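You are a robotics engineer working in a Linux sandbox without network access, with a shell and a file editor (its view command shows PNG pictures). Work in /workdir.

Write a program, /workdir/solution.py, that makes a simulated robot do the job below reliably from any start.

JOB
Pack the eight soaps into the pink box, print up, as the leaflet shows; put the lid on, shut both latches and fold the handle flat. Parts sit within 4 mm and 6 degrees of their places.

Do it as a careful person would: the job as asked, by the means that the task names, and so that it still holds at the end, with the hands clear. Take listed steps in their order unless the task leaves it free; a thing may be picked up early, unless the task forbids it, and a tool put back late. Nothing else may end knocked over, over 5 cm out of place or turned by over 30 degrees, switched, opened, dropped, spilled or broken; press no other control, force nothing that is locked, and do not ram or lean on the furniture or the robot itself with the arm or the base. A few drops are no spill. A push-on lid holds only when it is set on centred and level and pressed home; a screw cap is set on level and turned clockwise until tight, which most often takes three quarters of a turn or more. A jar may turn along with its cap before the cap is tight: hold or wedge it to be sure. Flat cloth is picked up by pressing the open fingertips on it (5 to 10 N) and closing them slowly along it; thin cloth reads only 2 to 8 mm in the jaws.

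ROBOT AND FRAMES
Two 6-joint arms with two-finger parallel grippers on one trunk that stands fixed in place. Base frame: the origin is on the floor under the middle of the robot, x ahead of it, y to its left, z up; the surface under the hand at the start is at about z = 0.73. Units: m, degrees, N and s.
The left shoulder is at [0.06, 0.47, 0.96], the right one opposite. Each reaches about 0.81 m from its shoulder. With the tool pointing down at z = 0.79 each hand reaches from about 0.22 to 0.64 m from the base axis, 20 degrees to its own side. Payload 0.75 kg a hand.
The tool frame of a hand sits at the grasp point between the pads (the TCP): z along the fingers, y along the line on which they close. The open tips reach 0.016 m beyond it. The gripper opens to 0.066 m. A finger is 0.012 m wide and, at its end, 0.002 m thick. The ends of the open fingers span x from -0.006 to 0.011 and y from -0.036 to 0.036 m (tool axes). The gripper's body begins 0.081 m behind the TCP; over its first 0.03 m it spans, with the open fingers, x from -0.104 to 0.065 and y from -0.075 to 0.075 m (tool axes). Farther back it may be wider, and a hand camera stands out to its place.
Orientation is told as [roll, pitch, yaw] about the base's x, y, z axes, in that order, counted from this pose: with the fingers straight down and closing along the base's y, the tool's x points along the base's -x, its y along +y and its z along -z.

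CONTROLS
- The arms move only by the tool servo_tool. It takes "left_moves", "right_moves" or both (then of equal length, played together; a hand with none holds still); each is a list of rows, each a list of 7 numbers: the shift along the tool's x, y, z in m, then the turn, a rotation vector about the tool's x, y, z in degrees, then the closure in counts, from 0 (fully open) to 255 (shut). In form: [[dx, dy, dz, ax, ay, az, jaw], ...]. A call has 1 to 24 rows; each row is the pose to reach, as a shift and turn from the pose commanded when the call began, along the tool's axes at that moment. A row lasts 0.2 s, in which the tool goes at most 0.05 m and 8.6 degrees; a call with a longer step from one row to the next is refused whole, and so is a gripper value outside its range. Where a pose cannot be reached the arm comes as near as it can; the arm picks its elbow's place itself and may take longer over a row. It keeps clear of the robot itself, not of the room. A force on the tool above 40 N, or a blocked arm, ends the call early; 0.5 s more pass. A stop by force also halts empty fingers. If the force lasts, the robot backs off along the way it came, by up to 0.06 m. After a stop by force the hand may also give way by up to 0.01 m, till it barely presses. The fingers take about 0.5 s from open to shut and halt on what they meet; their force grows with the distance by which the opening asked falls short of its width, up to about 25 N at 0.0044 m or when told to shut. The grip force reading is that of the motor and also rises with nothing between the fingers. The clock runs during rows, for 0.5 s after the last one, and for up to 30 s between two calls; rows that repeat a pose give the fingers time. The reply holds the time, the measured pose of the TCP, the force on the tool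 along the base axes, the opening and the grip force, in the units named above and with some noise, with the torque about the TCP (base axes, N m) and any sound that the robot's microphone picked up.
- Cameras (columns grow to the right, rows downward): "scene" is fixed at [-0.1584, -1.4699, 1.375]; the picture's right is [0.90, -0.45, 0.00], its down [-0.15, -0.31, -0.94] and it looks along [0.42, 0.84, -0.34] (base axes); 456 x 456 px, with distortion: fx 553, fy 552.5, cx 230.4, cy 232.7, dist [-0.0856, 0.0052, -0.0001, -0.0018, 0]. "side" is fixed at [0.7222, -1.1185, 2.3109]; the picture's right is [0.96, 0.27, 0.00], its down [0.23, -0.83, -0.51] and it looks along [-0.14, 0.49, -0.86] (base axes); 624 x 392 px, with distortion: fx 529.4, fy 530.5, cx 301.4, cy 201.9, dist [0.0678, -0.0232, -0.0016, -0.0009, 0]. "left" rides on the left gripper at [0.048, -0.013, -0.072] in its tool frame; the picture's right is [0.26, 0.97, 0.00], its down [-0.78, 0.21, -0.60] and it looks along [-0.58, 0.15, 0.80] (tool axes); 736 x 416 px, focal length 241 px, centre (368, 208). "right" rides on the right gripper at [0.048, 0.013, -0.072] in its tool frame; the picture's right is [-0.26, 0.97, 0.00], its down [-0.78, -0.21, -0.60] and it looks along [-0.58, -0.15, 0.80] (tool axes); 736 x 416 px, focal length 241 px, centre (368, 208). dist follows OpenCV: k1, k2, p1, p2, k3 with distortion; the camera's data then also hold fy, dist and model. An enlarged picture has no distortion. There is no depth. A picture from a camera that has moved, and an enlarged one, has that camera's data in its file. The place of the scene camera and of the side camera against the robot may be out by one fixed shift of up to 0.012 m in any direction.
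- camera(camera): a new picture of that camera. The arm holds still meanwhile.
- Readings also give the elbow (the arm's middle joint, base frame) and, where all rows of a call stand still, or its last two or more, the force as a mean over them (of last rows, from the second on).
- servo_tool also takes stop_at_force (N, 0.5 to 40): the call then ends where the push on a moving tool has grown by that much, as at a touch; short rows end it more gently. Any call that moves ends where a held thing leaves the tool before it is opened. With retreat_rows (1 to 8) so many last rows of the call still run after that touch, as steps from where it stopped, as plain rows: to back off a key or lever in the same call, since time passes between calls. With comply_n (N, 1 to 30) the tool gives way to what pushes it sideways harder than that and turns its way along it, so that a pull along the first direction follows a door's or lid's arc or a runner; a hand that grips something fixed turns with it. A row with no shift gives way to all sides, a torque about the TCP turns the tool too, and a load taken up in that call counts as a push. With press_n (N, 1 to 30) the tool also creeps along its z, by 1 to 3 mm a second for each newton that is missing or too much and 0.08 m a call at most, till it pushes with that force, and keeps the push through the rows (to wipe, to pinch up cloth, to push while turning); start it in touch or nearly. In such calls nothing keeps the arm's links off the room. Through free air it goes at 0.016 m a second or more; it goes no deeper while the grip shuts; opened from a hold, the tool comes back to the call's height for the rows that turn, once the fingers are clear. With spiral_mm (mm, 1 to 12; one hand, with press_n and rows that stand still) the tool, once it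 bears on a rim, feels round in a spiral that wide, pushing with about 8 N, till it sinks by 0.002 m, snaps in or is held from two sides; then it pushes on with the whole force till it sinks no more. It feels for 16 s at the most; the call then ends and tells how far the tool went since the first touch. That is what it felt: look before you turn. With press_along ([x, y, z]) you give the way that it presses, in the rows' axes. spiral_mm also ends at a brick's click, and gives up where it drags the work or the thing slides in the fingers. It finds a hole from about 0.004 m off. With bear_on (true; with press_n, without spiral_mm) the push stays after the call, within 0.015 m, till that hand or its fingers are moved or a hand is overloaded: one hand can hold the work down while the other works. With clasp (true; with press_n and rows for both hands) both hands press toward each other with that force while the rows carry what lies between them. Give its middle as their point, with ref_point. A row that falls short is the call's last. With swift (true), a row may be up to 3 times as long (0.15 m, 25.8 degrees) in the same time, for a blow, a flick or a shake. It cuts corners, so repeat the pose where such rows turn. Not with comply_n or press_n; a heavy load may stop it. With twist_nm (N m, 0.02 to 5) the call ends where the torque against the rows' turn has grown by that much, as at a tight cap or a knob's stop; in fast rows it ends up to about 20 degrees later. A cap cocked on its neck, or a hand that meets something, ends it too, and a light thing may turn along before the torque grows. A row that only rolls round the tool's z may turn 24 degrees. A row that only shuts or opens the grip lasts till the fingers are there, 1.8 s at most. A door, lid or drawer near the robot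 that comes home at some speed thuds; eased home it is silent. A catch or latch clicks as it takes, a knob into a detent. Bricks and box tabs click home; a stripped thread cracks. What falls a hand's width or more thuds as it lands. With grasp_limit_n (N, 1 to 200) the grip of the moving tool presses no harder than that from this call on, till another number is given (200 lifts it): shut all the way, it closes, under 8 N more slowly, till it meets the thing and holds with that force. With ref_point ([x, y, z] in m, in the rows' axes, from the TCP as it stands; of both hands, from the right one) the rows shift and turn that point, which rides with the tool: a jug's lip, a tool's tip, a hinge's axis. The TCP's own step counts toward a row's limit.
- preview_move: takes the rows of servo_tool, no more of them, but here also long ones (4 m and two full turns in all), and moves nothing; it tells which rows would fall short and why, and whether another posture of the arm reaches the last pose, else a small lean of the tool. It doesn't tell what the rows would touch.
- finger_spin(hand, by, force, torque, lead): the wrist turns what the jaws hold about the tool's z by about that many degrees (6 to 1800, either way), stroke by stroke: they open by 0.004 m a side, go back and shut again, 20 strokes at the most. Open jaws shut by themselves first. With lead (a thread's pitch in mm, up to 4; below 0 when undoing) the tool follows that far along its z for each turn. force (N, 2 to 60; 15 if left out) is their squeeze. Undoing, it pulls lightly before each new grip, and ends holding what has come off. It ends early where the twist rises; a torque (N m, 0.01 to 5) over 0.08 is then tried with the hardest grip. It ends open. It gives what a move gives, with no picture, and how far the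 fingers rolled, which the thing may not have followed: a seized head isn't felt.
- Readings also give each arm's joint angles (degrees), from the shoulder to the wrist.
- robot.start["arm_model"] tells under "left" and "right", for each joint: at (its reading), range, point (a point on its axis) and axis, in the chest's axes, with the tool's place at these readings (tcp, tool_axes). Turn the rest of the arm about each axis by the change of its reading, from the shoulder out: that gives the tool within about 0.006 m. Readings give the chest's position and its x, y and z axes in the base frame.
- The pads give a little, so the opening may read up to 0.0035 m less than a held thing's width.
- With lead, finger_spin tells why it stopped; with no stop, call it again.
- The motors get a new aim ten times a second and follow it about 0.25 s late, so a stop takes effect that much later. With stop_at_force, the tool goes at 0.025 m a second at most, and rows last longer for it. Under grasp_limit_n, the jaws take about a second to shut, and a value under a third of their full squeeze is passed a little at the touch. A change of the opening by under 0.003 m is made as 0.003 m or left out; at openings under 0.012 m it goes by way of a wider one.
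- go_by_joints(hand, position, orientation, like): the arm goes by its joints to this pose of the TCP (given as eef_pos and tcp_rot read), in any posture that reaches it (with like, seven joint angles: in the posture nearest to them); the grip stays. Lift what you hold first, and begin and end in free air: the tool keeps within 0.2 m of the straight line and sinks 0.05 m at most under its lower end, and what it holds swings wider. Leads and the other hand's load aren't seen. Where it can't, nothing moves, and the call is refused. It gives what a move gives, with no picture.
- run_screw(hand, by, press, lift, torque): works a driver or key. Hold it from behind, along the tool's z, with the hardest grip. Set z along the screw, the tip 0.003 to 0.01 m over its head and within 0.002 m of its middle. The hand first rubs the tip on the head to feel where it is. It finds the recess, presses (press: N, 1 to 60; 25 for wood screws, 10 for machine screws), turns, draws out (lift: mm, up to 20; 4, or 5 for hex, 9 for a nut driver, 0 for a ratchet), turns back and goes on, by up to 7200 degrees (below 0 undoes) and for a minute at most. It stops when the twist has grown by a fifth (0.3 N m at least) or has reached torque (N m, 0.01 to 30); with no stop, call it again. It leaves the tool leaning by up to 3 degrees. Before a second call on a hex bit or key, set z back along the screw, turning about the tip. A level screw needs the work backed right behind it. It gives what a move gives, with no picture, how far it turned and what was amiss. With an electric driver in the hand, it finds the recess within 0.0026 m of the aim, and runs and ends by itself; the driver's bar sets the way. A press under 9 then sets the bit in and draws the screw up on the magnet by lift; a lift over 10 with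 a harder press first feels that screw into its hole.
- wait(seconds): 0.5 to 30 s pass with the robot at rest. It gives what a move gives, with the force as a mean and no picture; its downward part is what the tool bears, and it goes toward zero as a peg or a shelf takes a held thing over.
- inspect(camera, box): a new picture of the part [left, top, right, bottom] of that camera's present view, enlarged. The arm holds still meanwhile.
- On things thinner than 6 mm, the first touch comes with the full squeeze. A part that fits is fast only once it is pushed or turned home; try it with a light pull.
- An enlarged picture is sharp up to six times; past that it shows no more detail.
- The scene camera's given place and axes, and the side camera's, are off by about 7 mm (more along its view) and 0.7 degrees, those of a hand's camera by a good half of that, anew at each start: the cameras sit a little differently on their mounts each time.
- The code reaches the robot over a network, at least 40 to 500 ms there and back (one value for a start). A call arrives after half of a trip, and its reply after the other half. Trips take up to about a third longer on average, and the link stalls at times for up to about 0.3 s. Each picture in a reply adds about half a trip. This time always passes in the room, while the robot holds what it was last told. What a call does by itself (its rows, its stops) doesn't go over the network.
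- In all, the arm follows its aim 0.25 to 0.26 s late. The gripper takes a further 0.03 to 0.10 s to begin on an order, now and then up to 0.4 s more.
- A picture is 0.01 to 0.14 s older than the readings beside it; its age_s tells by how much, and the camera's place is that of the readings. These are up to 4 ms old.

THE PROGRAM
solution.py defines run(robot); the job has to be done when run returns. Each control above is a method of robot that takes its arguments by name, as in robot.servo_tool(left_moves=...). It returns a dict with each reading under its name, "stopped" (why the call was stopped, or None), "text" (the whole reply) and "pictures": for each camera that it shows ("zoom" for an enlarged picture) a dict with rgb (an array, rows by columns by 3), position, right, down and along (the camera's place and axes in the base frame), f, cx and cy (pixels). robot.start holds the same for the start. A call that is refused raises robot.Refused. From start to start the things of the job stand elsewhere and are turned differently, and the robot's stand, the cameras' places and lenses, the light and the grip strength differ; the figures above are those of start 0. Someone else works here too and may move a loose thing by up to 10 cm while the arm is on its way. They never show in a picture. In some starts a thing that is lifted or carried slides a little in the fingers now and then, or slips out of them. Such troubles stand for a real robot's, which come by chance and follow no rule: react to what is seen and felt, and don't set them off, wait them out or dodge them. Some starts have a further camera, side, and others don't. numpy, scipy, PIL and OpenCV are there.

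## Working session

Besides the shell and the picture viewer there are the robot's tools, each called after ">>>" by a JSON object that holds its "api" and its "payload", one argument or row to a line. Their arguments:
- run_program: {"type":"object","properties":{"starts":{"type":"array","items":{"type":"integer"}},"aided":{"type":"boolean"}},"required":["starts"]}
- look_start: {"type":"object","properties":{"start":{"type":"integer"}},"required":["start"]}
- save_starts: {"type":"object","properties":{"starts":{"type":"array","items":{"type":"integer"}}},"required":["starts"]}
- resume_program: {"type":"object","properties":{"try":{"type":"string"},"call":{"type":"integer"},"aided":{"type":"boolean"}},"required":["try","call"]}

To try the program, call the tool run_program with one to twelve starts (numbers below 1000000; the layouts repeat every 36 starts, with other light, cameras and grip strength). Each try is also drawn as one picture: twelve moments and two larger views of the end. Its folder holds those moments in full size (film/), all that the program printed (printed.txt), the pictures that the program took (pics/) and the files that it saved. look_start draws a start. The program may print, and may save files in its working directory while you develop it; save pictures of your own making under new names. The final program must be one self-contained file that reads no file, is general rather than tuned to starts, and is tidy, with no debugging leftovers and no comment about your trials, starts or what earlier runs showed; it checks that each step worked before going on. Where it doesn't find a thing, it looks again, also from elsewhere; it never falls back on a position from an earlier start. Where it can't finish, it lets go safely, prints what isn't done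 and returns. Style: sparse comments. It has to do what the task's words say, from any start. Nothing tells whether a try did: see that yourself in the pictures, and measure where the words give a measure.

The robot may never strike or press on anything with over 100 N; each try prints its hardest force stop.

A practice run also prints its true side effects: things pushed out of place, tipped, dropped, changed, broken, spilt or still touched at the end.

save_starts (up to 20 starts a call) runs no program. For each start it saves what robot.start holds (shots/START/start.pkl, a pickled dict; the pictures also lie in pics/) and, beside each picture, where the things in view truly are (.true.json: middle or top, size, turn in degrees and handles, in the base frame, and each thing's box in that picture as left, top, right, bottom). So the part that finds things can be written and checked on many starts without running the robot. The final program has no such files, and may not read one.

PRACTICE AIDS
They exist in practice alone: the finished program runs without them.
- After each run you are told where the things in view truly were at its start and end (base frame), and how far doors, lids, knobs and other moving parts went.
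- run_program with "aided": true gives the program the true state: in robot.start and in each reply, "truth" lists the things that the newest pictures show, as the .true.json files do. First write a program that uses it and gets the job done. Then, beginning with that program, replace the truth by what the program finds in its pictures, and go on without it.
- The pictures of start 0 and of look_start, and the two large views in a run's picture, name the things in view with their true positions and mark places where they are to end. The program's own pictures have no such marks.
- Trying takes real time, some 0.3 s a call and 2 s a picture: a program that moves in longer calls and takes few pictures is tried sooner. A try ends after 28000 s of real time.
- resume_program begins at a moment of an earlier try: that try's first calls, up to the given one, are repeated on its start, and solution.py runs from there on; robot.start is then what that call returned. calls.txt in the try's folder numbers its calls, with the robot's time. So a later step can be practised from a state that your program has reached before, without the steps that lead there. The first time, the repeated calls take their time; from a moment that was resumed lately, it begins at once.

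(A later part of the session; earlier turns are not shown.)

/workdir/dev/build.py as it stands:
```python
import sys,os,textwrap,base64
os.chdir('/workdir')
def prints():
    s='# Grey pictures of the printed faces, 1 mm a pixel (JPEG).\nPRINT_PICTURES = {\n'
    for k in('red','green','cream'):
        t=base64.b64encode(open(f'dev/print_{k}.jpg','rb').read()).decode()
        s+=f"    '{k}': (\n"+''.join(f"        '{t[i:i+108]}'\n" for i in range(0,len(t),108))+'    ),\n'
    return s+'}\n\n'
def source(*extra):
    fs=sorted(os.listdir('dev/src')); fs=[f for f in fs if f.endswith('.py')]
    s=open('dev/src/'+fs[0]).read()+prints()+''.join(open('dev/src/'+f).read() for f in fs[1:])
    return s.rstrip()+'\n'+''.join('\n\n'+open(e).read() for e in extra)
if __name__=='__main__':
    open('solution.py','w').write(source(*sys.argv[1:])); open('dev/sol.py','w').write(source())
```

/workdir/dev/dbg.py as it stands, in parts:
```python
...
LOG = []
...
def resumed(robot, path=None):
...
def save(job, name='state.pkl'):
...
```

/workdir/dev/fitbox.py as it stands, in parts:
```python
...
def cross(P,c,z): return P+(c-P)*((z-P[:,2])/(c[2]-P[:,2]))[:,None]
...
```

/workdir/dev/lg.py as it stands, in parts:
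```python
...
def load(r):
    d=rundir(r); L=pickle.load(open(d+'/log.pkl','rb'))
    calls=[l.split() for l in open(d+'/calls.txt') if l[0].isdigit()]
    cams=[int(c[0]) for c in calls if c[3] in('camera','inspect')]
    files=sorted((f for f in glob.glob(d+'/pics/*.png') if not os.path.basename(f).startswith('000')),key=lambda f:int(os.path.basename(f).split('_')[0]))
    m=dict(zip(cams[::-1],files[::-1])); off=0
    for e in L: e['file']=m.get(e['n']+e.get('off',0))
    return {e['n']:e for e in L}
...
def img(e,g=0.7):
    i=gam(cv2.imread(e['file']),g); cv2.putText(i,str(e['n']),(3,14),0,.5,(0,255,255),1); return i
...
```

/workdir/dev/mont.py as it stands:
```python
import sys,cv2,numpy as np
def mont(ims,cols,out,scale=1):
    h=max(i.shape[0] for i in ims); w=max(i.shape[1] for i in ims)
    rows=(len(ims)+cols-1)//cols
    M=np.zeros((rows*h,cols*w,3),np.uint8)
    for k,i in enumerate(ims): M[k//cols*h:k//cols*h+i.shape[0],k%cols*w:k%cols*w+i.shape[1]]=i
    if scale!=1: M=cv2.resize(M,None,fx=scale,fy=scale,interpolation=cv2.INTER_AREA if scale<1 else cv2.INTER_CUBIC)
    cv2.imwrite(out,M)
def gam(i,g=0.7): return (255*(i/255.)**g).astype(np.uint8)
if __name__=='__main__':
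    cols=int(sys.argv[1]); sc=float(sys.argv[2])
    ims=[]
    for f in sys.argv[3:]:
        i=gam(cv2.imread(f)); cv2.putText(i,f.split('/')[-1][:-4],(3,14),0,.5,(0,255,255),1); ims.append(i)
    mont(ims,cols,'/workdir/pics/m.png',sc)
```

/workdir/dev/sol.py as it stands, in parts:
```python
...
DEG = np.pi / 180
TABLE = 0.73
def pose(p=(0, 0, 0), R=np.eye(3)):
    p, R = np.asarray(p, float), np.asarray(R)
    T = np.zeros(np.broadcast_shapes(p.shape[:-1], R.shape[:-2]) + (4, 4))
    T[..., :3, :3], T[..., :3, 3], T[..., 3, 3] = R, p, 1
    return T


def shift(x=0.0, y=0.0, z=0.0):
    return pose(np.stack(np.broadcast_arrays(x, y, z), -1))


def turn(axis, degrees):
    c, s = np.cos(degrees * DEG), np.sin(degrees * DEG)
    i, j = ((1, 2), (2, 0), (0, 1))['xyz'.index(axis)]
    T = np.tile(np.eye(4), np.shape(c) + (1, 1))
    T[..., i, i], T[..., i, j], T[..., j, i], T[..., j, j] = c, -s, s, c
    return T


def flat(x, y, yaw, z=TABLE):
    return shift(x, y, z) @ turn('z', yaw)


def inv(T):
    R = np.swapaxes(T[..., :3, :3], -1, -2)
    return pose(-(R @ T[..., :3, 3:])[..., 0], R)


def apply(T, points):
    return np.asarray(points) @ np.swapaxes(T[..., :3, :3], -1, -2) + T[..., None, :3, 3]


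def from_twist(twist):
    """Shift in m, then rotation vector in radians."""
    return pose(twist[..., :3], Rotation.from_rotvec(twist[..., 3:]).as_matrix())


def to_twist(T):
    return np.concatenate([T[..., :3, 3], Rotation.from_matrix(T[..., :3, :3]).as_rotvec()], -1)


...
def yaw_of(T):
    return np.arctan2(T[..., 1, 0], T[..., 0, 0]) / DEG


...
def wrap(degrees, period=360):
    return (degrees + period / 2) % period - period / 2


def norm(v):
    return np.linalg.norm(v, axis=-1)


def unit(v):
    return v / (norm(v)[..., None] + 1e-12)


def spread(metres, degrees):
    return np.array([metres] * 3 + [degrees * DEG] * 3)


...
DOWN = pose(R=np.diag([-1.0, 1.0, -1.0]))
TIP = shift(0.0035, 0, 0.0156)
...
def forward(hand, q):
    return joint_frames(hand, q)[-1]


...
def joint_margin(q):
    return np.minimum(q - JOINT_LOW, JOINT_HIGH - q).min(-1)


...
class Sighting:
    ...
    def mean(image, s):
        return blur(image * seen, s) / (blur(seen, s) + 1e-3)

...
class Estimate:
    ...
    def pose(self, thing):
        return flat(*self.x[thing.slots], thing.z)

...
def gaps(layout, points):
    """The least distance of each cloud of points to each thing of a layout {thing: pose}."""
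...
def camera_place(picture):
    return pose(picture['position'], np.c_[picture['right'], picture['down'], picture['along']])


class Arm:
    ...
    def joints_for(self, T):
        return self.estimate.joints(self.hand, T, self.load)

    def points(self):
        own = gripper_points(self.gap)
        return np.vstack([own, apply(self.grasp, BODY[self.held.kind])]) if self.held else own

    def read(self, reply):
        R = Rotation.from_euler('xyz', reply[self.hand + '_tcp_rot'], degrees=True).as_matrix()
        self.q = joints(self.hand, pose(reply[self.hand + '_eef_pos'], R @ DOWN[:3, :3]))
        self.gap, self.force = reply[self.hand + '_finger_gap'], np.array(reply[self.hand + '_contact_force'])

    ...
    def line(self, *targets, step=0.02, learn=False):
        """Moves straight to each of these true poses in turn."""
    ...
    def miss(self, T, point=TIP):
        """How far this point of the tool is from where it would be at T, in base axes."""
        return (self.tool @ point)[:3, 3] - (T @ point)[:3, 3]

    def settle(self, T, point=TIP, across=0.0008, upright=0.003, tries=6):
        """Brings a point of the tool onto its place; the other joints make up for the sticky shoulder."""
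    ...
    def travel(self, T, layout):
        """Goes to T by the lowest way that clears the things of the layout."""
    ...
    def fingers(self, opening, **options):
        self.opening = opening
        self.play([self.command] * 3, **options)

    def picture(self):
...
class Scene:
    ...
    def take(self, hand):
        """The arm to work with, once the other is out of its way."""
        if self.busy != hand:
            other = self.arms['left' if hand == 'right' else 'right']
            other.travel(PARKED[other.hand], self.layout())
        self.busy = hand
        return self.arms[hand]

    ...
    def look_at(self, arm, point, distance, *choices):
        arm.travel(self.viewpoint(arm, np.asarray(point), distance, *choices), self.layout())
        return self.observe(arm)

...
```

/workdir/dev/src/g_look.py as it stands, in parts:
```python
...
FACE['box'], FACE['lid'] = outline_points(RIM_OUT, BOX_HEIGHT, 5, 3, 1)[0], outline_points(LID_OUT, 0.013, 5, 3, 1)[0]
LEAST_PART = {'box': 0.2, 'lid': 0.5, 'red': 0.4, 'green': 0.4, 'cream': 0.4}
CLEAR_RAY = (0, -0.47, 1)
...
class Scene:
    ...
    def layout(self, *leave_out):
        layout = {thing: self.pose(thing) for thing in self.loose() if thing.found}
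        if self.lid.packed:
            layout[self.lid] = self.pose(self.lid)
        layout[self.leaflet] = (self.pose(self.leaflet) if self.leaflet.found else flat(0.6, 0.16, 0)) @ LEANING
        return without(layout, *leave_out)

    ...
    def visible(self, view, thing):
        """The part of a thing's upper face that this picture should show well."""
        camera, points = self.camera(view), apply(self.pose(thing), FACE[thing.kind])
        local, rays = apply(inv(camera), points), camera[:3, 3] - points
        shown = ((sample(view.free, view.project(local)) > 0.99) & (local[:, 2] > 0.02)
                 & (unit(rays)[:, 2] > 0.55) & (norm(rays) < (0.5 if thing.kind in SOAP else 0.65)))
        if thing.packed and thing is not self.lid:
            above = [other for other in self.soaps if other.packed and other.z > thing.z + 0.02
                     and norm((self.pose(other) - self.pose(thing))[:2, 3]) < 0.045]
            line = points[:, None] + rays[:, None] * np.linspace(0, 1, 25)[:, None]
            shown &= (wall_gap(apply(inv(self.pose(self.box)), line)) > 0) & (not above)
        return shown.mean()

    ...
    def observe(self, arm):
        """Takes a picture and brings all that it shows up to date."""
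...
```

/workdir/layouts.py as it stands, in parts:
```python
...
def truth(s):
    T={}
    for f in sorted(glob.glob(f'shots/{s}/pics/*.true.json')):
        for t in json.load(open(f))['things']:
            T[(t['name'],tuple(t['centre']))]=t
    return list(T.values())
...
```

>>> {"api": "resume_program", "payload": {
  "try": "011_start4",
  "call": 356,
  "aided": true
}}

```text
start 4: the program ran to its end; ended at 705 s after 67 calls; force stops 0; side effects: none; picture: runs/013_start4/film.png
truly, at the start (base frame, m): storage box middle [0.468, -0.27, 0.805], turned 104.0 degrees; soap pack middle [0.291, 0.196, 0.747], turned -96.0 degrees; soap pack middle [0.477, -0.015, 0.747], turned -96.0 degrees; soap pack middle [0.586, 0.16, 0.745], turned -129.0 degrees; soap pack middle [0.302, 0.013, 0.752], turned 83.0 degrees; soap pack middle [0.482, 0.163, 0.752], turned -90.0 degrees; soap pack middle [0.386, 0.005, 0.747], turned -88.0 degrees; soap pack middle [0.581, 0.008, 0.747], turned -103.0 degrees; soap pack middle [0.378, 0.165, 0.745], turned -95.0 degrees; soap box lid middle [0.467, -0.631, 0.741], turned -176.0 degrees; pink box left latch middle [0.506, -0.421, 0.841], turned to 168.0 degrees (shut 0.0, open 168.0); soap lid carry handle middle [0.467, -0.631, 0.773], turned to 90.0 degrees (shut 0.0, open 90.0)
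truly, at the end (base frame, m): storage box middle [0.468, -0.27, 0.805], turned 104.0 degrees; soap pack middle [0.486, -0.334, 0.785], turned -165.0 degrees; soap pack middle [0.45, -0.206, 0.75], turned -166.0 degrees; soap pack middle [0.448, -0.203, 0.818], turned -165.0 degrees; soap pack middle [0.467, -0.269, 0.755], turned 15.0 degrees; soap pack middle [0.47, -0.27, 0.799], turned -165.0 degrees; soap pack middle [0.484, -0.332, 0.75], turned -166.0 degrees; soap pack middle [0.452, -0.202, 0.785], turned -166.0 degrees; soap pack middle [0.486, -0.34, 0.818], turned 14.0 degrees; soap box lid middle [0.467, -0.272, 0.88], turned 104.0 degrees; soap lid carry handle middle [0.471, -0.271, 0.912], turned to 81.4 degrees (shut 0.0, open 90.0); pink box right latch middle [0.43, -0.119, 0.841], turned to 167.9 degrees (shut 0.0, open 168.0); pink box left latch middle [0.506, -0.421, 0.841], turned to 167.9 degrees (shut 0.0, open 168.0)
truly, parts that move: pink box left latch turns from 0 (shut) to 168 (open) degrees: 168 at the start, 167.9 to 168 on the way, 167.9 at the end; soap lid carry handle turns from 0 (shut) to 90 (open) degrees: 90 at the start, 81.3 to 91 on the way, 81.4 at the end; pink box right latch turns from 0 (shut) to 168 (open) degrees: 167.9 at the start, 167.9 to 167.9 on the way, 167.9 at the end
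   [10] r sees b0.87 l0.97  
   [13] r sees b0.96  
   [15] r sees b0.92  
   [18] r sees l1.00  
   [25] l sees   
   [27] l sees   
   [29] l sees b0.89  
   [31] l sees   
   box True [  0.483  -0.27  283.589];   lid True [ 0.479 -0.644  3.543];   red False [  0.472  -0.282 -80.628];   red False [  0.472  -0.282 -80.628];   red False [  0.472  -0.282 -80.628];   red False [  0.472  -0.282 -80.628];   green False [  0.472  -0.282 -80.628];   cream False [  0.472  -0.282 -80.628];   green False [  0.472  -0.282 -80.628];   cream False [  0.472  -0.282 -80.628];   leaflet False [ 0.665  0.091 -6.   ];
   [34] r sees b0.83  
saved surveyed.pkl at call 34
   [36] r sees   
   [38] r sees   
   [49] r sees   tip in lid [-2.1  1.9 39.9] [0.5 0.9 0.1]
gap 0.0035 grasp [-2.7182  2.2705  0.8605  0.4817  0.8721  0.0879]
saved held.pkl at call 49
   [53] r sees   tip in lid [-2.   1.8 39.9] [0.5 0.8 0.1]
grasp [-2.5576  2.1198  0.8663  0.4578  0.8002  0.1086]
[ 0.0002 -0.0003  0.0167] [0.4 0.5 0.2]
0.008 [ 0.0008 -0.0014  0.0063] [-0.1  1.6  1. ]
0.0 [ 0.005  -0.0013  0.0038] [ 2.6  0.8 11.3]
-0.008 [ 0.0081 -0.0001  0.0011] [ 4.9  0.3 14.7]
   [60] r sees   tip in lid [ 0.1  1.3 46.2] [ 0.4 -0.5 -0.2]
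   [64] r sees   
1.0 [  0.6201  -1.0553 140.9802   0.3519  -0.3232  -0.1506]
   [66] r sees l1.00  
1.0 [  0.2483  -0.7854 139.1201   0.1927  -0.3909  -0.1875]
saved on.pkl at call 67
90.03761053085327
```

```bash
cd /workdir && head -3 runs/013_start4/calls.txt; tail -3 runs/013_start4/calls.txt; sed -i "s/    for e in L: e\['file'\]=m.get(e\['n'\]+e.get('off',0))/    off=cams[-1]-max(e['n'] for e in L) if int(calls[-1][0])>L[-1]['n']+60 else 0\n    for e in L: e['file']=m.get(e['n']+off)/" dev/lg.py; python dev/lg.py 013 2 1 36 38 49 60 64 66
```

```text
1 3.3 s servo_tool
2 5.2 s servo_tool
3 6.9 s servo_tool
421 702.9 s servo_tool
422 703.2 s camera
423 705.1 s servo_tool
```

View /workdir/pics/m.png

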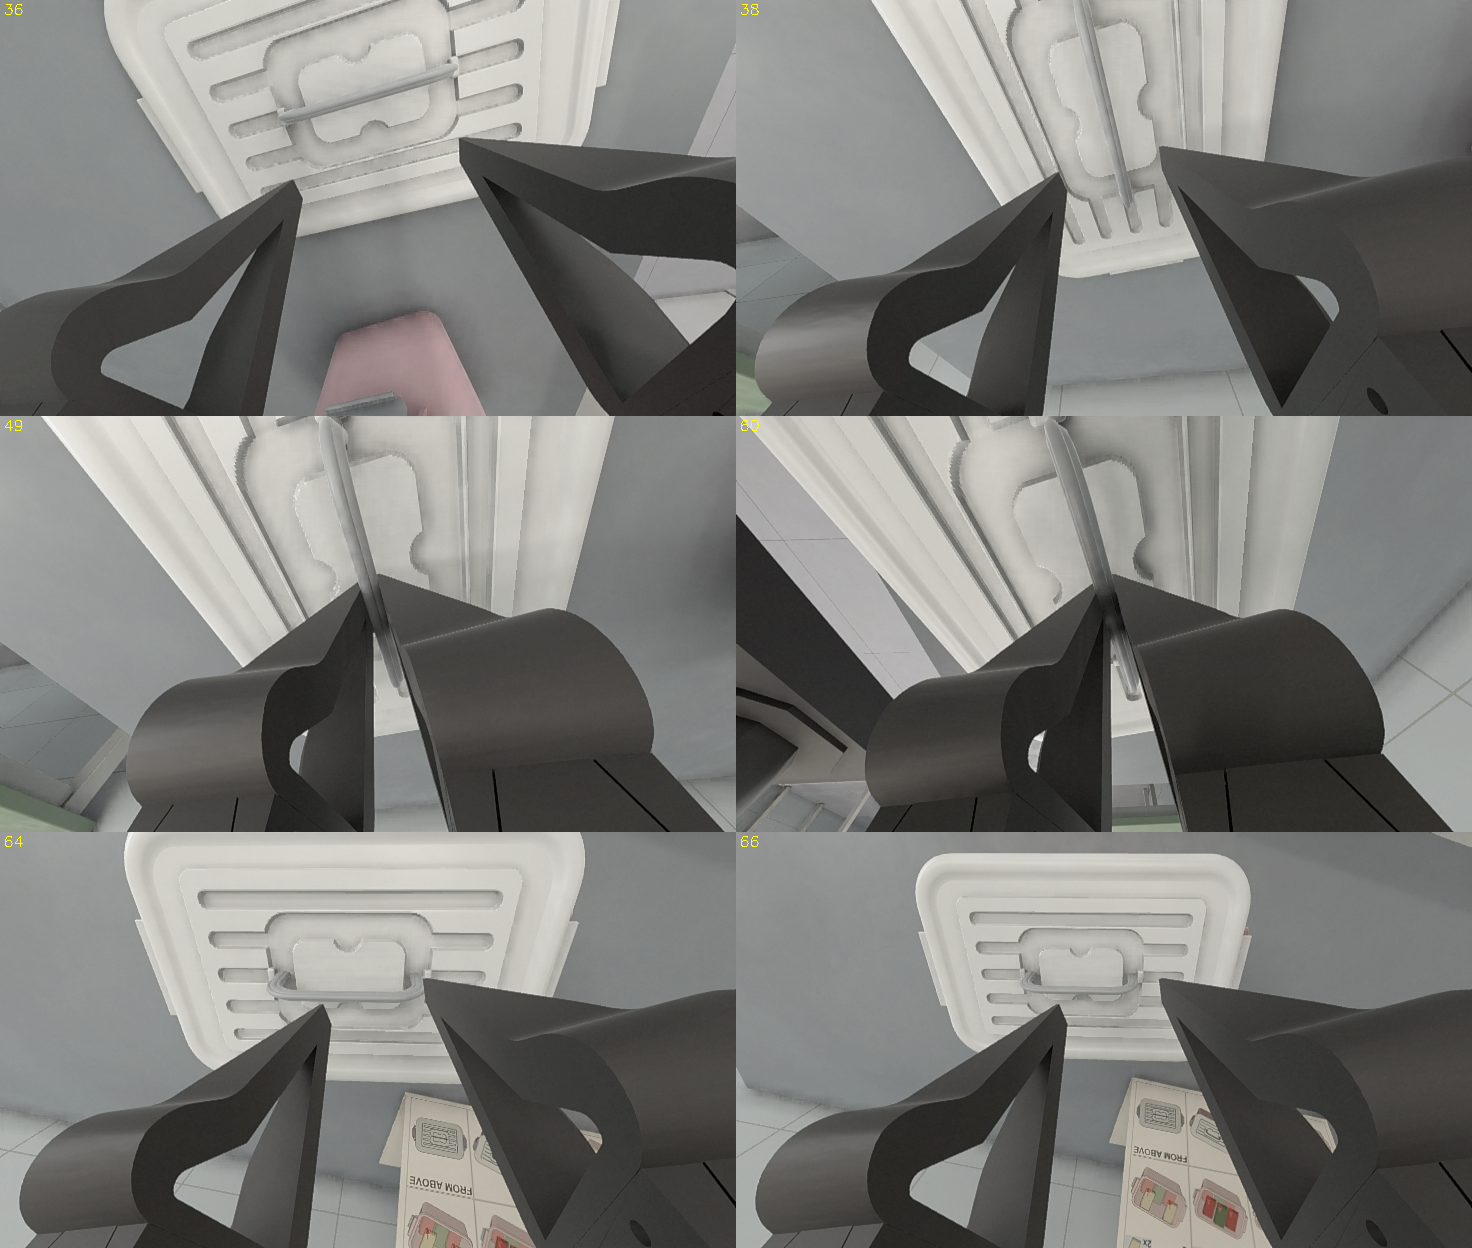

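```bash
cd /workdir && cat >> dev/dbg.py <<'E'
def zoom(job, arm, point, k=4):
    v = arm.picture() if False else None
    cam = arm.tool @ arm.mount; P = apply(inv(cam), [point])[0]; u = P[:2] / P[2] * 241.3 + [368, 208]
    w, h = 368 / k, 208 / k; u = np.clip(u, [w, h], [736 - w, 416 - h])
    p = arm.robot.inspect(camera=arm.hand, box=[int(x) for x in (u[0] - w, u[1] - h, u[0] + w, u[1] + h)])['pictures']['zoom']
    LOG.append(dict(n=arm.robot.n, hand=arm.hand, cam=cam, zoom=(p['f'], p['cx'], p['cy']), poses=[(t.kind, job.pose(t), t.known) for t in job.things], q=arm.q, zaxes=camera_place(p), given=forward(arm.hand, arm.q) @ arm.given_mount))
    print('zoom', arm.robot.n)
E
cat > dev/r3.py <<'E'
@guarded
def run(robot):
    job = resumed(robot, '/workdir/runs/013_start4/on.pkl')
    arm = job.take('right')
    L = job.pose(job.lid); yaw = wrap(yaw_of(L) - 90, 180); L = flat(*L[:2, 3], yaw + 90, L[2, 3])
    at = lambda *p: apply(L, [p])[0]
    job.look_at(arm, at(0, 0, 0.018), 0.16, [yaw + 15], (-10, 0))
    zoom(job, arm, at(0.055, 0, 0.018), 5); zoom(job, arm, at(-0.055, 0, 0.018), 5)
    job.look_at(arm, at(0.055, 0, 0.018), 0.15, [yaw + 70], (10, 20))
    zoom(job, arm, at(0.055, 0, 0.018), 5)
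    for dy, tilt in ((0, 55), (50, 55), (85, 60)):
        try:
            job.look_at(arm, at(-0.16, 0, -0.02), 0.17, [yaw + dy], (tilt, tilt - 10, tilt - 20))
            zoom(job, arm, at(-0.16, 0, -0.02), 2.5)
        except Setback as e: print(e)
E
python dev/build.py dev/dbg.py dev/r3.py
```

```text
(no output)
```

>>> {"api": "resume_program", "payload": {
  "try": "013_start4",
  "call": 423,
  "aided": true
}}

```text
start 4: the program ran to its end; ended at 730 s after 20 calls; force stops 0; side effects: none; picture: runs/014_start4/film.png
truly, at the start (base frame, m): storage box middle [0.468, -0.27, 0.805], turned 104.0 degrees; soap pack middle [0.291, 0.196, 0.747], turned -96.0 degrees; soap pack middle [0.477, -0.015, 0.747], turned -96.0 degrees; soap pack middle [0.586, 0.16, 0.745], turned -129.0 degrees; soap pack middle [0.302, 0.013, 0.752], turned 83.0 degrees; soap pack middle [0.482, 0.163, 0.752], turned -90.0 degrees; soap pack middle [0.386, 0.005, 0.747], turned -88.0 degrees; soap pack middle [0.581, 0.008, 0.747], turned -103.0 degrees; soap pack middle [0.378, 0.165, 0.745], turned -95.0 degrees; soap box lid middle [0.467, -0.631, 0.741], turned -176.0 degrees; pink box left latch middle [0.506, -0.421, 0.841], turned to 168.0 degrees (shut 0.0, open 168.0); soap lid carry handle middle [0.467, -0.631, 0.773], turned to 90.0 degrees (shut 0.0, open 90.0)
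truly, at the end (base frame, m): storage box middle [0.468, -0.27, 0.805], turned 104.0 degrees; soap pack middle [0.448, -0.203, 0.818], turned -165.0 degrees; soap pack middle [0.47, -0.27, 0.799], turned -165.0 degrees; soap pack middle [0.486, -0.34, 0.818], turned 14.0 degrees; soap box lid middle [0.467, -0.272, 0.88], turned 104.0 degrees; pink box left latch middle [0.506, -0.421, 0.841], turned to 167.9 degrees (shut 0.0, open 168.0); soap lid carry handle middle [0.471, -0.271, 0.912], turned to 81.4 degrees (shut 0.0, open 90.0)
truly, parts that move: pink box left latch turns from 0 (shut) to 168 (open) degrees: 168 at the start, 167.9 to 168 on the way, 167.9 at the end; soap lid carry handle turns from 0 (shut) to 90 (open) degrees: 90 at the start, 81.3 to 91 on the way, 81.4 at the end
   [3] r sees   
zoom 4
zoom 5
   [8] r sees   
zoom 9
   [12] r sees   
zoom 13
   [15] r sees   
zoom 16
   [19] r sees   
zoom 20
```

```bash
cd /workdir; python dev/lg.py 014 2 1 4 5 9 13 16 20
```

```text
(no output)
```

View /workdir/pics/m.png

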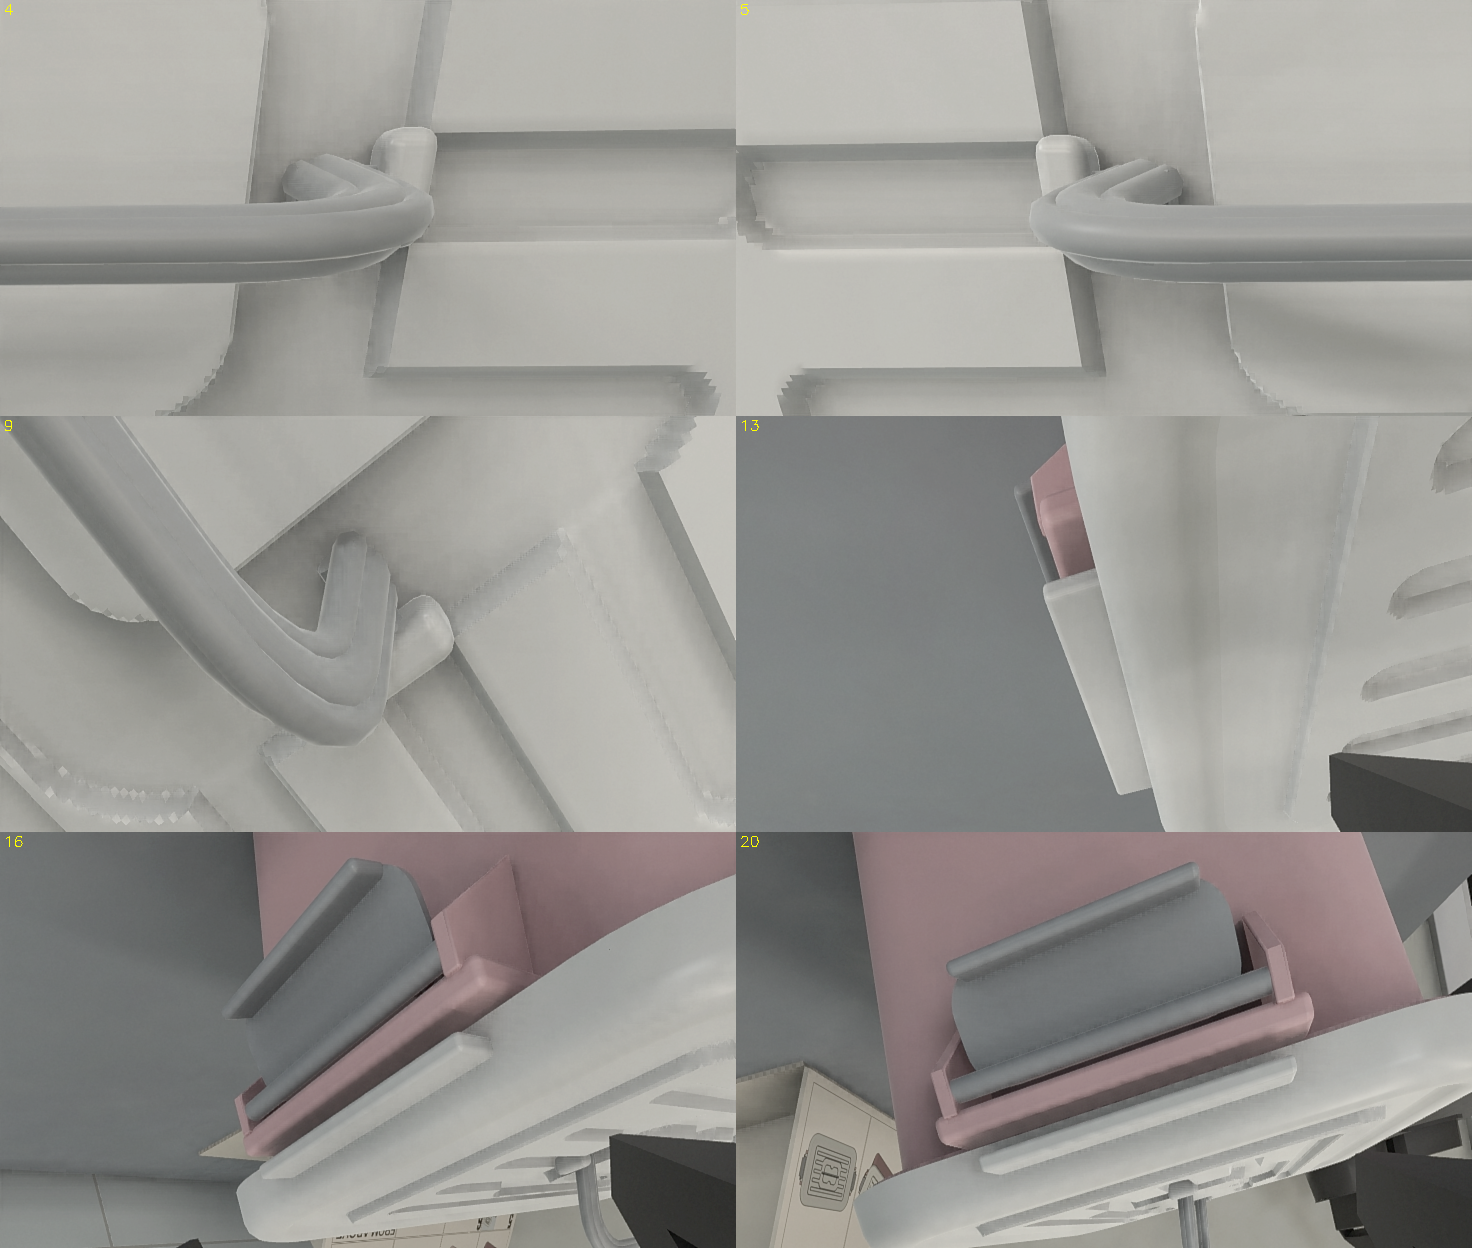

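```bash
cd /workdir && cat > dev/t_latch.py <<'E'
from lg import *
sys.path.insert(0,'.'); from layouts import truth
print([t for t in truth(4) if 'latch' in t['name'] or 'handle' in t['name'] or 'lid' in t['name']])
L=load('014')
e=L[20]; lid=e['poses'][1][1]; box=e['poses'][0][1]
B=flat(*box[:2,3],wrap(yaw_of(box)-90,180)-90)
print(to_twist(inv(B)@lid@turn('z',180*((inv(B)@lid)[0,0]<0)))/spread(.001,1))
def cam(n): e=L[n]; return inv(B)@e['cam']@inv(e['given'])@e['zaxes'], e['zoom']
def ray(n,u):
    C,(f,cx,cy)=cam(n); return C[:3,3],unit(C[:3,:3]@[(u[0]-cx)/f,(u[1]-cy)/f,1])
def tri(obs):
    A=0;b=0
    for n,u in obs.items():
        o,d=ray(n,u); M=np.eye(3)-np.outer(d,d); A=A+M; b=b+M@o
    p=np.linalg.solve(A,b); return (p*1000).round(1),[round(1000*norm(np.cross(p-ray(n,u)[0],ray(n,u)[1])),1) for n,u in obs.items()]
print('bead a',tri({20:(218,136),16:(231,179)})); print('bead b',tri({20:(457,38),16:(358,33),13:(286,76)}))
print('pivot a',tri({20:(216,257),16:(252,277)})); print('pivot b',tri({20:(532,148),16:(437,136)}))
print('tab a',tri({20:(250,333),16:(266,339),13:(385,376)})); print('tab b',tri({20:(555,236),16:(463,211),13:(311,172)}))
for n in (13,16,20): print(cam(n)[0][:3,3]*1000)
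ims=[cv2.resize(img(L[n],.8)[y:y+260,x:x+400],None,fx=2.2,fy=2.2,interpolation=cv2.INTER_CUBIC) for n,x,y in((16,170,0),(20,190,0))]
mont(ims,2,'pics/m.png')
E
python dev/t_latch.py
```

```text
[{'name': 'soap box lid', 'centre': [0.467, -0.631, 0.741], 'size': [0.322, 0.2, 0.021], 'yaw': -176.0, 'tilt': 0, 'foot_top_z': [0.73, 0.751], 'box': [336, 222, 405, 274]}, {'name': 'pink box left latch', 'centre': [0.506, -0.421, 0.841], 'handles': [[0.505, -0.418, 0.831]], 'moves': 'turns', 'axis': [0.97, 0.25, 0.0], 'pivot': [0.507, -0.423, 0.856], 'now': 168.0, 'shut_open': [0.0, 168.0], 'box': [333, 196, 342, 209]}, {'name': 'soap lid carry handle', 'centre': [0.467, -0.631, 0.773], 'handles': [[0.467, -0.631, 0.783]], 'moves': 'turns', 'axis': [1.0, 0.07, 0.0], 'pivot': [0.467, -0.631, 0.748], 'now': 90.0, 'shut_open': [0.0, 90.0], 'box': [366, 232, 379, 251]}]
[  0.8462  -0.7818 138.5      0.       0.      -0.2557]
bead a (array([183.7,  23.3, 100.7]), [np.float64(0.9), np.float64(0.9)])
bead b (array([174.4, -27.4,  95.8]), [np.float64(3.1), np.float64(2.9), np.float64(3.3)])
pivot a (array([177.6,  34. , 122.7]), [np.float64(0.6), np.float64(0.6)])
pivot b (array([176.8, -40.1, 124.2]), [np.float64(1.1), np.float64(1.1)])
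tab a (array([170.8,  37.5, 140.6]), [np.float64(3.4), np.float64(4.6), np.float64(3.3)])
tab b (array([169.9, -39.1, 140. ]), [np.float64(3.0), np.float64(2.3), np.float64(2.8)])
[ 153.6556 -123.5481  239.6217]
[ 273.298  -111.163   189.5775]
[315.5753 -27.2553 172.2185]
```

View /workdir/pics/m.png

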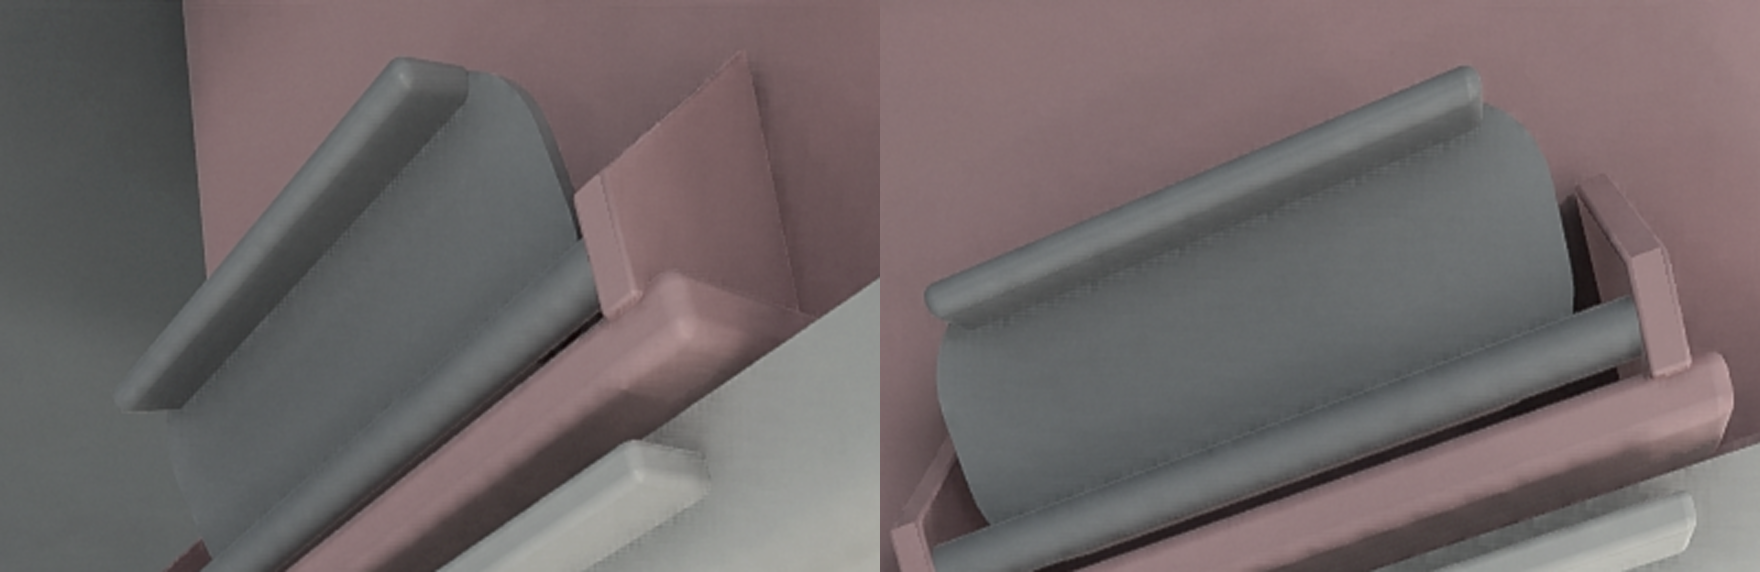

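```bash
cd /workdir && cat > dev/t_latch2.py <<'E'
from lg import *
sys.path.insert(0,'.'); from layouts import truth
R=[]
for s in range(36):
    T=truth(s); b=[t for t in T if t['name']=='storage box'][0]; B=flat(*b['centre'][:2],b['yaw'])
    for t in T:
        if 'latch' in t['name']:
            R.append(np.r_[[np.abs(apply(inv(B),[p])[0])[[0,2]] for p in (t['pivot'],t['centre'],t['handles'][0])]].ravel())
print(np.mean(R,0)*1000,len(R))
# lip geometry from one picture, with the camera placed by known points
L=load('014')
from scipy.optimize import least_squares
obs={16:{'lipa':(117/2.2+170,402/2.2),'lipb':(402/2.2+170,62/2.2),'rootb':(467/2.2+170,85/2.2),'roota':(178/2.2+170,410/2.2),'pa':(252,277),'pb':(437,136),'bar':(678/2.2+170,322/2.2),'tab':(637/2.2+170,470/2.2),'cheek':(590/2.2+170,190/2.2),'wall':(745/2.2+170,52/2.2)},
     20:{'lipa':(50/2.2+190,298/2.2),'lipb':(592/2.2+190,76/2.2),'rootb':(600/2.2+190,115/2.2),'roota':(80/2.2+190,328/2.2),'pa':(216,257),'pb':(532,148),'bar':(835/2.2+190,385/2.2),'tab':(808/2.2+190,512/2.2),'cheek':(767/2.2+190,255/2.2),'wall':(715/2.2+190,183/2.2)}}
box=L[20]['poses'][0][1]; B=flat(*box[:2,3],wrap(yaw_of(box)-90,180)-90)
def pts(p):
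    return {'lipa':(p[0],p[1],p[2]),'lipb':(p[0],-p[1],p[2]),'roota':(p[3],p[1],p[4]),'rootb':(p[3],-p[1],p[4]),'pa':(157.3,p[5],126),'pb':(157.3,-p[5],126),'bar':(160,-45.3,136.5),'tab':(160.5,-p[6],p[7]),'cheek':(p[8],-p[9],p[10]),'wall':(115.7+21.3*p[11]/150,-p[9]-1,p[11])}
def res(x):
    r=[]
    for k,n in enumerate(obs):
        e=L[n]; C=shift(-.018)@inv(B)@e['cam']@inv(e['given'])@e['zaxes']@from_twist(x[12+6*k:18+6*k]*spread(.001,1)); f,cx,cy=e['zoom']
        for name,u in obs[n].items():
            P=apply(inv(C),[np.array(pts(x)[name])/1000])[0]; r+=list(P[:2]/P[2]*f+[cx,cy]-u)
    return np.r_[r,x[12:]*np.tile([.1]*3+[.7]*3,2)]
s=least_squares(res,np.r_[162,29,98,152,100,39,37,146,160,42,120,105,np.zeros(12)]); print(s.x.round(1),np.abs(s.fun).max())
E
python dev/t_latch2.py
```

```text
[157.9008 126.     155.7586 111.     152.0149 101.    ] 49
[165.4  28.8 103.2 157.2 102.4  37.4  39.3 145.8 159.9  41.  121.5  98.8  -2.7   3.6   3.2   0.2   1.2  -0.6  -4.3  12.1   1.5   2.8   0.7   0.7] 11.123701890709071
```

```bash
cd /workdir && sed -i 's/& (unit(rays)\[:, 2\] > 0.55) &/\& (unit(rays)[:, 2] > (0.55 if thing.kind in SOAP else 0.42)) \&/' dev/src/g_look.py && sed -i "s/'lid': 0.5, 'red'/'lid': 0.4, 'red'/" dev/src/g_look.py && cat >> dev/dbg.py <<'E'
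def angles(arm):
    tr = arm.robot.truth; tr = tr if isinstance(tr, list) else tr.get('things', [])
    return [(t['name'].split()[-2][0] + t['name'].split()[-1][0], t['now']) for t in tr if 'now' in t] + [t['centre'][:2] + [t['yaw']] for t in tr if t['name'] == 'storage box']
E
cat > dev/r4.py <<'E'
def flap(angle, u, w):
    return (turn('y', angle) @ shift(u, 0, w))[:3, 3]
@guarded
def run(robot):
    job = resumed(robot, '/workdir/runs/013_start4/on.pkl')
    job.lid.z = TABLE + 0.139
    arm = job.take('right')
    def hinge():
        L = job.pose(job.lid)
        return flat(*L[:2, 3], wrap(yaw_of(L) - 90, 180) - 90) @ shift(0.158, 0, 0.126)
    def tool(p, lean, gap):
        R = turn('y', lean) @ DOWN @ turn('z', FLIP)
        upper = -np.sign(R[0, 1]) if lean < 80 else np.sign(R[2, 1])
        return hinge() @ shift(*p) @ R @ inv(TIP @ shift(0, upper * gap / 2))
    def look(lean):
        T = tool((0, 0, 0), lean, 0); T[:3, 3] = 0
        T[:3, 3] = apply(hinge(), [[-0.11, 0, 0.025]])[0] - apply(T @ arm.mount, [unit(np.array([-0.0, -0.42, 1])) * 0.29])[0]
        print('look q', arm.joints_for(T), gaps(job.layout(), apply(T, arm.points())))
        arm.travel(T, job.layout()); a = arm.tool; job.observe(arm); print('corr', to_twist(inv(a) @ arm.tool) / spread(.001, 1))
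    def say(tag, T):
        job.observe(arm); print(tag, (hinge()[:3, :3].T @ arm.miss(T) * 1000).round(1), arm.force, angles(arm))
    best = {}
    for FLIP in (90, -90): best[FLIP] = joint_margin(arm.joints_for(tool((0, 0, 0), 35, 0))); print(arm.joints_for(tool((0, 0, 0), 35, 0)))
    FLIP = max(best, key=best.get)
    arm.opening = 0.03
    look(35); arm.fingers(0.03)
    c = flap(168, 3, 0.0) * 0 + flap(168, 0.003, 0.023); back = np.array([np.sin(35 * DEG), 0, np.cos(35 * DEG)])
    T = tool(c + 0.06 * back + [0.01, 0, 0], 35, arm.gap); arm.travel(T, job.layout()); say('hover', T)
    T = tool(c + 0.012 * back, 35, arm.gap); arm.line(T, learn=True); arm.settle(T, across=0.001, upright=0.002); say('near', T)
    T = tool(c - 0.002 * back, 35, arm.gap); arm.line(T, step=0.008); say('in', T)
    for a in (150, 130, 110, 90):
        T = tool(flap(a, 0.002, 0.028), 35, arm.gap); arm.line(T, step=0.008); say(f'arc {a}', T)
    T = shift(z=0.03) @ T; arm.line(T, step=0.008); say('out', T)
    arm.fingers(0)
    save(job, 'half.pkl')
E
python dev/build.py dev/dbg.py dev/r4.py
```

```text
(no output)
```

>>> {"api": "resume_program", "payload": {
  "try": "013_start4",
  "call": 423,
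  "aided": true
}}

```text
start 4: the program ran to its end; ended at 738 s after 24 calls; force stops 0; side effects: none; picture: runs/015_start4/film.png
truly, at the start (base frame, m): storage box middle [0.468, -0.27, 0.805], turned 104.0 degrees; soap pack middle [0.291, 0.196, 0.747], turned -96.0 degrees; soap pack middle [0.477, -0.015, 0.747], turned -96.0 degrees; soap pack middle [0.586, 0.16, 0.745], turned -129.0 degrees; soap pack middle [0.302, 0.013, 0.752], turned 83.0 degrees; soap pack middle [0.482, 0.163, 0.752], turned -90.0 degrees; soap pack middle [0.386, 0.005, 0.747], turned -88.0 degrees; soap pack middle [0.581, 0.008, 0.747], turned -103.0 degrees; soap pack middle [0.378, 0.165, 0.745], turned -95.0 degrees; soap box lid middle [0.467, -0.631, 0.741], turned -176.0 degrees; pink box left latch middle [0.506, -0.421, 0.841], turned to 168.0 degrees (shut 0.0, open 168.0); soap lid carry handle middle [0.467, -0.631, 0.773], turned to 90.0 degrees (shut 0.0, open 90.0)
truly, at the end (base frame, m): storage box middle [0.468, -0.27, 0.805], turned 104.0 degrees; soap box lid middle [0.467, -0.272, 0.88], turned 104.0 degrees; pink box left latch middle [0.51, -0.435, 0.847], turned to 106.7 degrees (shut 0.0, open 168.0); soap lid carry handle middle [0.471, -0.271, 0.912], turned to 81.3 degrees (shut 0.0, open 90.0)
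truly, parts that move: pink box left latch turns from 0 (shut) to 168 (open) degrees: 168 at the start, 106.7 to 168 on the way, 106.7 at the end; soap lid carry handle turns from 0 (shut) to 90 (open) degrees: 90 at the start, 81.3 to 90 on the way, 81.3 at the end
[ -8.7455  45.5289  73.761   35.0346  79.8829 151.1497]
[ -9.2362  44.1918  72.3105  36.4323  79.6271 -29.4081]
look q [ -9.8248  58.4471  58.4736  36.5432 103.1085 -14.4619] [0.1509 0.1398 0.3801]
   [3] r sees l0.92  
corr [ 0.5589  3.039   2.3926 -0.6793  0.1764  0.1422]
   [6] r sees   
hover [-2.8 -0.7 -6.3] [0.  0.4 0.9] [('ll', 167.9), ('ch', 81.4), [0.468, -0.27, 104.0]]
   [11] r sees   
near [-0.4  0.   0.7] [ 4.2 -1.1 -1.6] [('ll', 167.9), ('ch', 81.4), [0.468, -0.27, 104.0]]
   [13] r sees   
in [ 4.5 -0.1  2. ] [ 2.6 -3.8  5.6] [('ll', 168.0), ('ch', 81.4), [0.468, -0.27, 104.0]]
   [15] r sees   
arc 150 [1.1 3.  4.6] [-5.8  1.1  1.4] [('ll', 147.3), ('ch', 81.4), [0.468, -0.27, 104.0]]
   [17] r sees   
arc 130 [0.  4.  4.3] [-4.4  3.   0.5] [('ll', 126.0), ('ch', 81.4), [0.468, -0.27, 104.0]]
   [19] r sees   
arc 110 [-3.3 -4.1 -0.6] [ 4.5  0.7 -2.5] [('ll', 121.8), ('ch', 81.3), [0.468, -0.27, 104.0]]
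   [21] r sees   
arc 90 [3.4 2.2 5.9] [-0.3 -0.2 -2.1] [('ll', 106.7), ('ch', 81.3), [0.468, -0.27, 104.0]]
   [23] r sees   
out [2.6 2.4 5.9] [ 0.5 -0.6 -1.1] [('ll', 106.7), ('ch', 81.3), [0.468, -0.27, 104.0]]
saved half.pkl at call 24
```

```bash
cd /workdir && python dev/lg.py 015 2 1 3 6 11 13 17 23
```

```text
(no output)
```

View /workdir/pics/m.png

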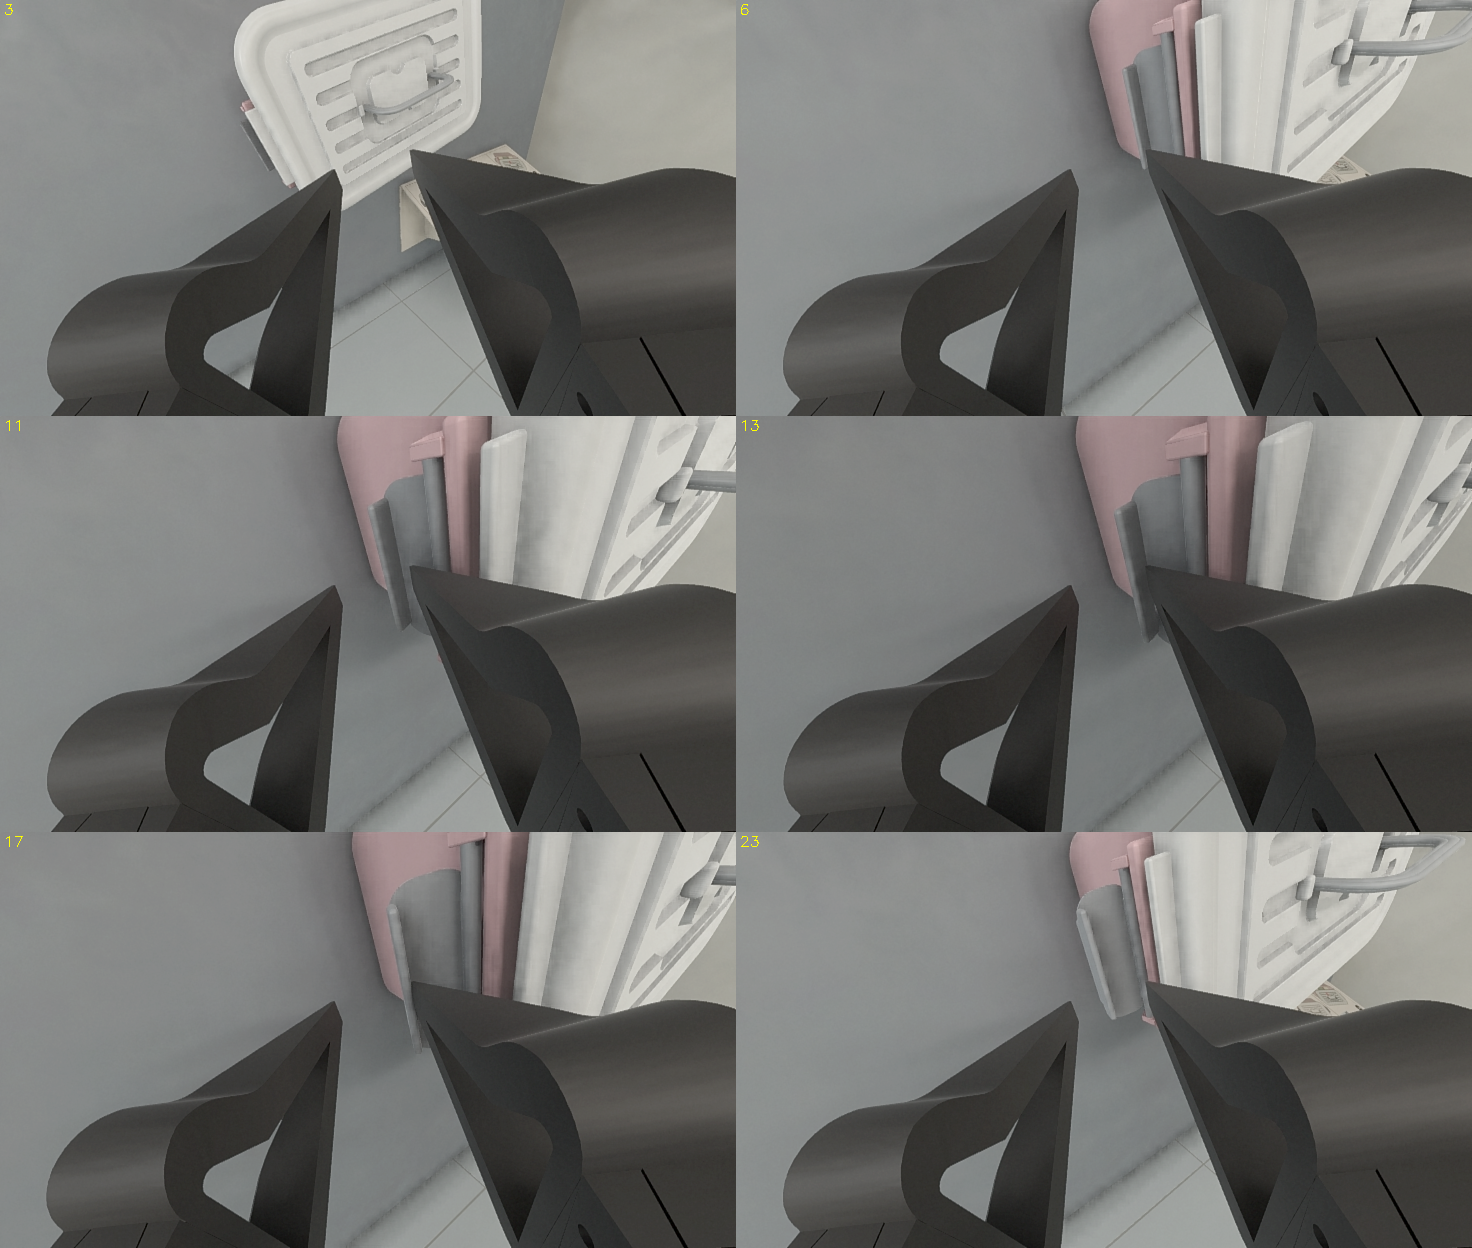

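```bash
cd /workdir && python - <<'E'
s=open('dev/r4.py').read()
s=s.replace("013_start4/on.pkl","015_start4/half.pkl")
s=s[:s.index("    best = {}")]+'''    FLIP = -90; LEAN = 68
    look(LEAN)
    T = tool((0.06, 0, -0.02), LEAN, 0); arm.travel(T, job.layout()); say('hover', T)
    T = tool((0.014, 0, -0.036), LEAN, 0); arm.line(T, learn=True); say('under', T)
    for a in (110, 80, 50, 25):
        T = tool(flap(a, 0.012, 0.021), LEAN, 0); arm.line(T, step=0.008); say(f'arc {a}', T)
    for x in (0.012, 0.006, 0.0, -0.006, -0.012, -0.018):
        T = tool((x, 0, 0.023), LEAN, 0); arm.line(T, step=0.008); say(f'push {x}', T)
        if 'click' in arm.heard: break
    T = tool((0.05, 0, 0.04), LEAN, 0); arm.line(T, step=0.008); say('out', T)
    look(LEAN); zoom(job, arm, hinge()[:3, 3] + [0, 0, 0.02], 4)
    look(20); zoom(job, arm, hinge()[:3, 3] + [0, 0, 0.02], 4)
    save(job, 'one.pkl')
'''
open('dev/r5.py','w').write(s)
E
python dev/build.py dev/dbg.py dev/r5.py; tail -1 runs/015_start4/calls.txt
```

```text
447 737.4 s servo_tool
```

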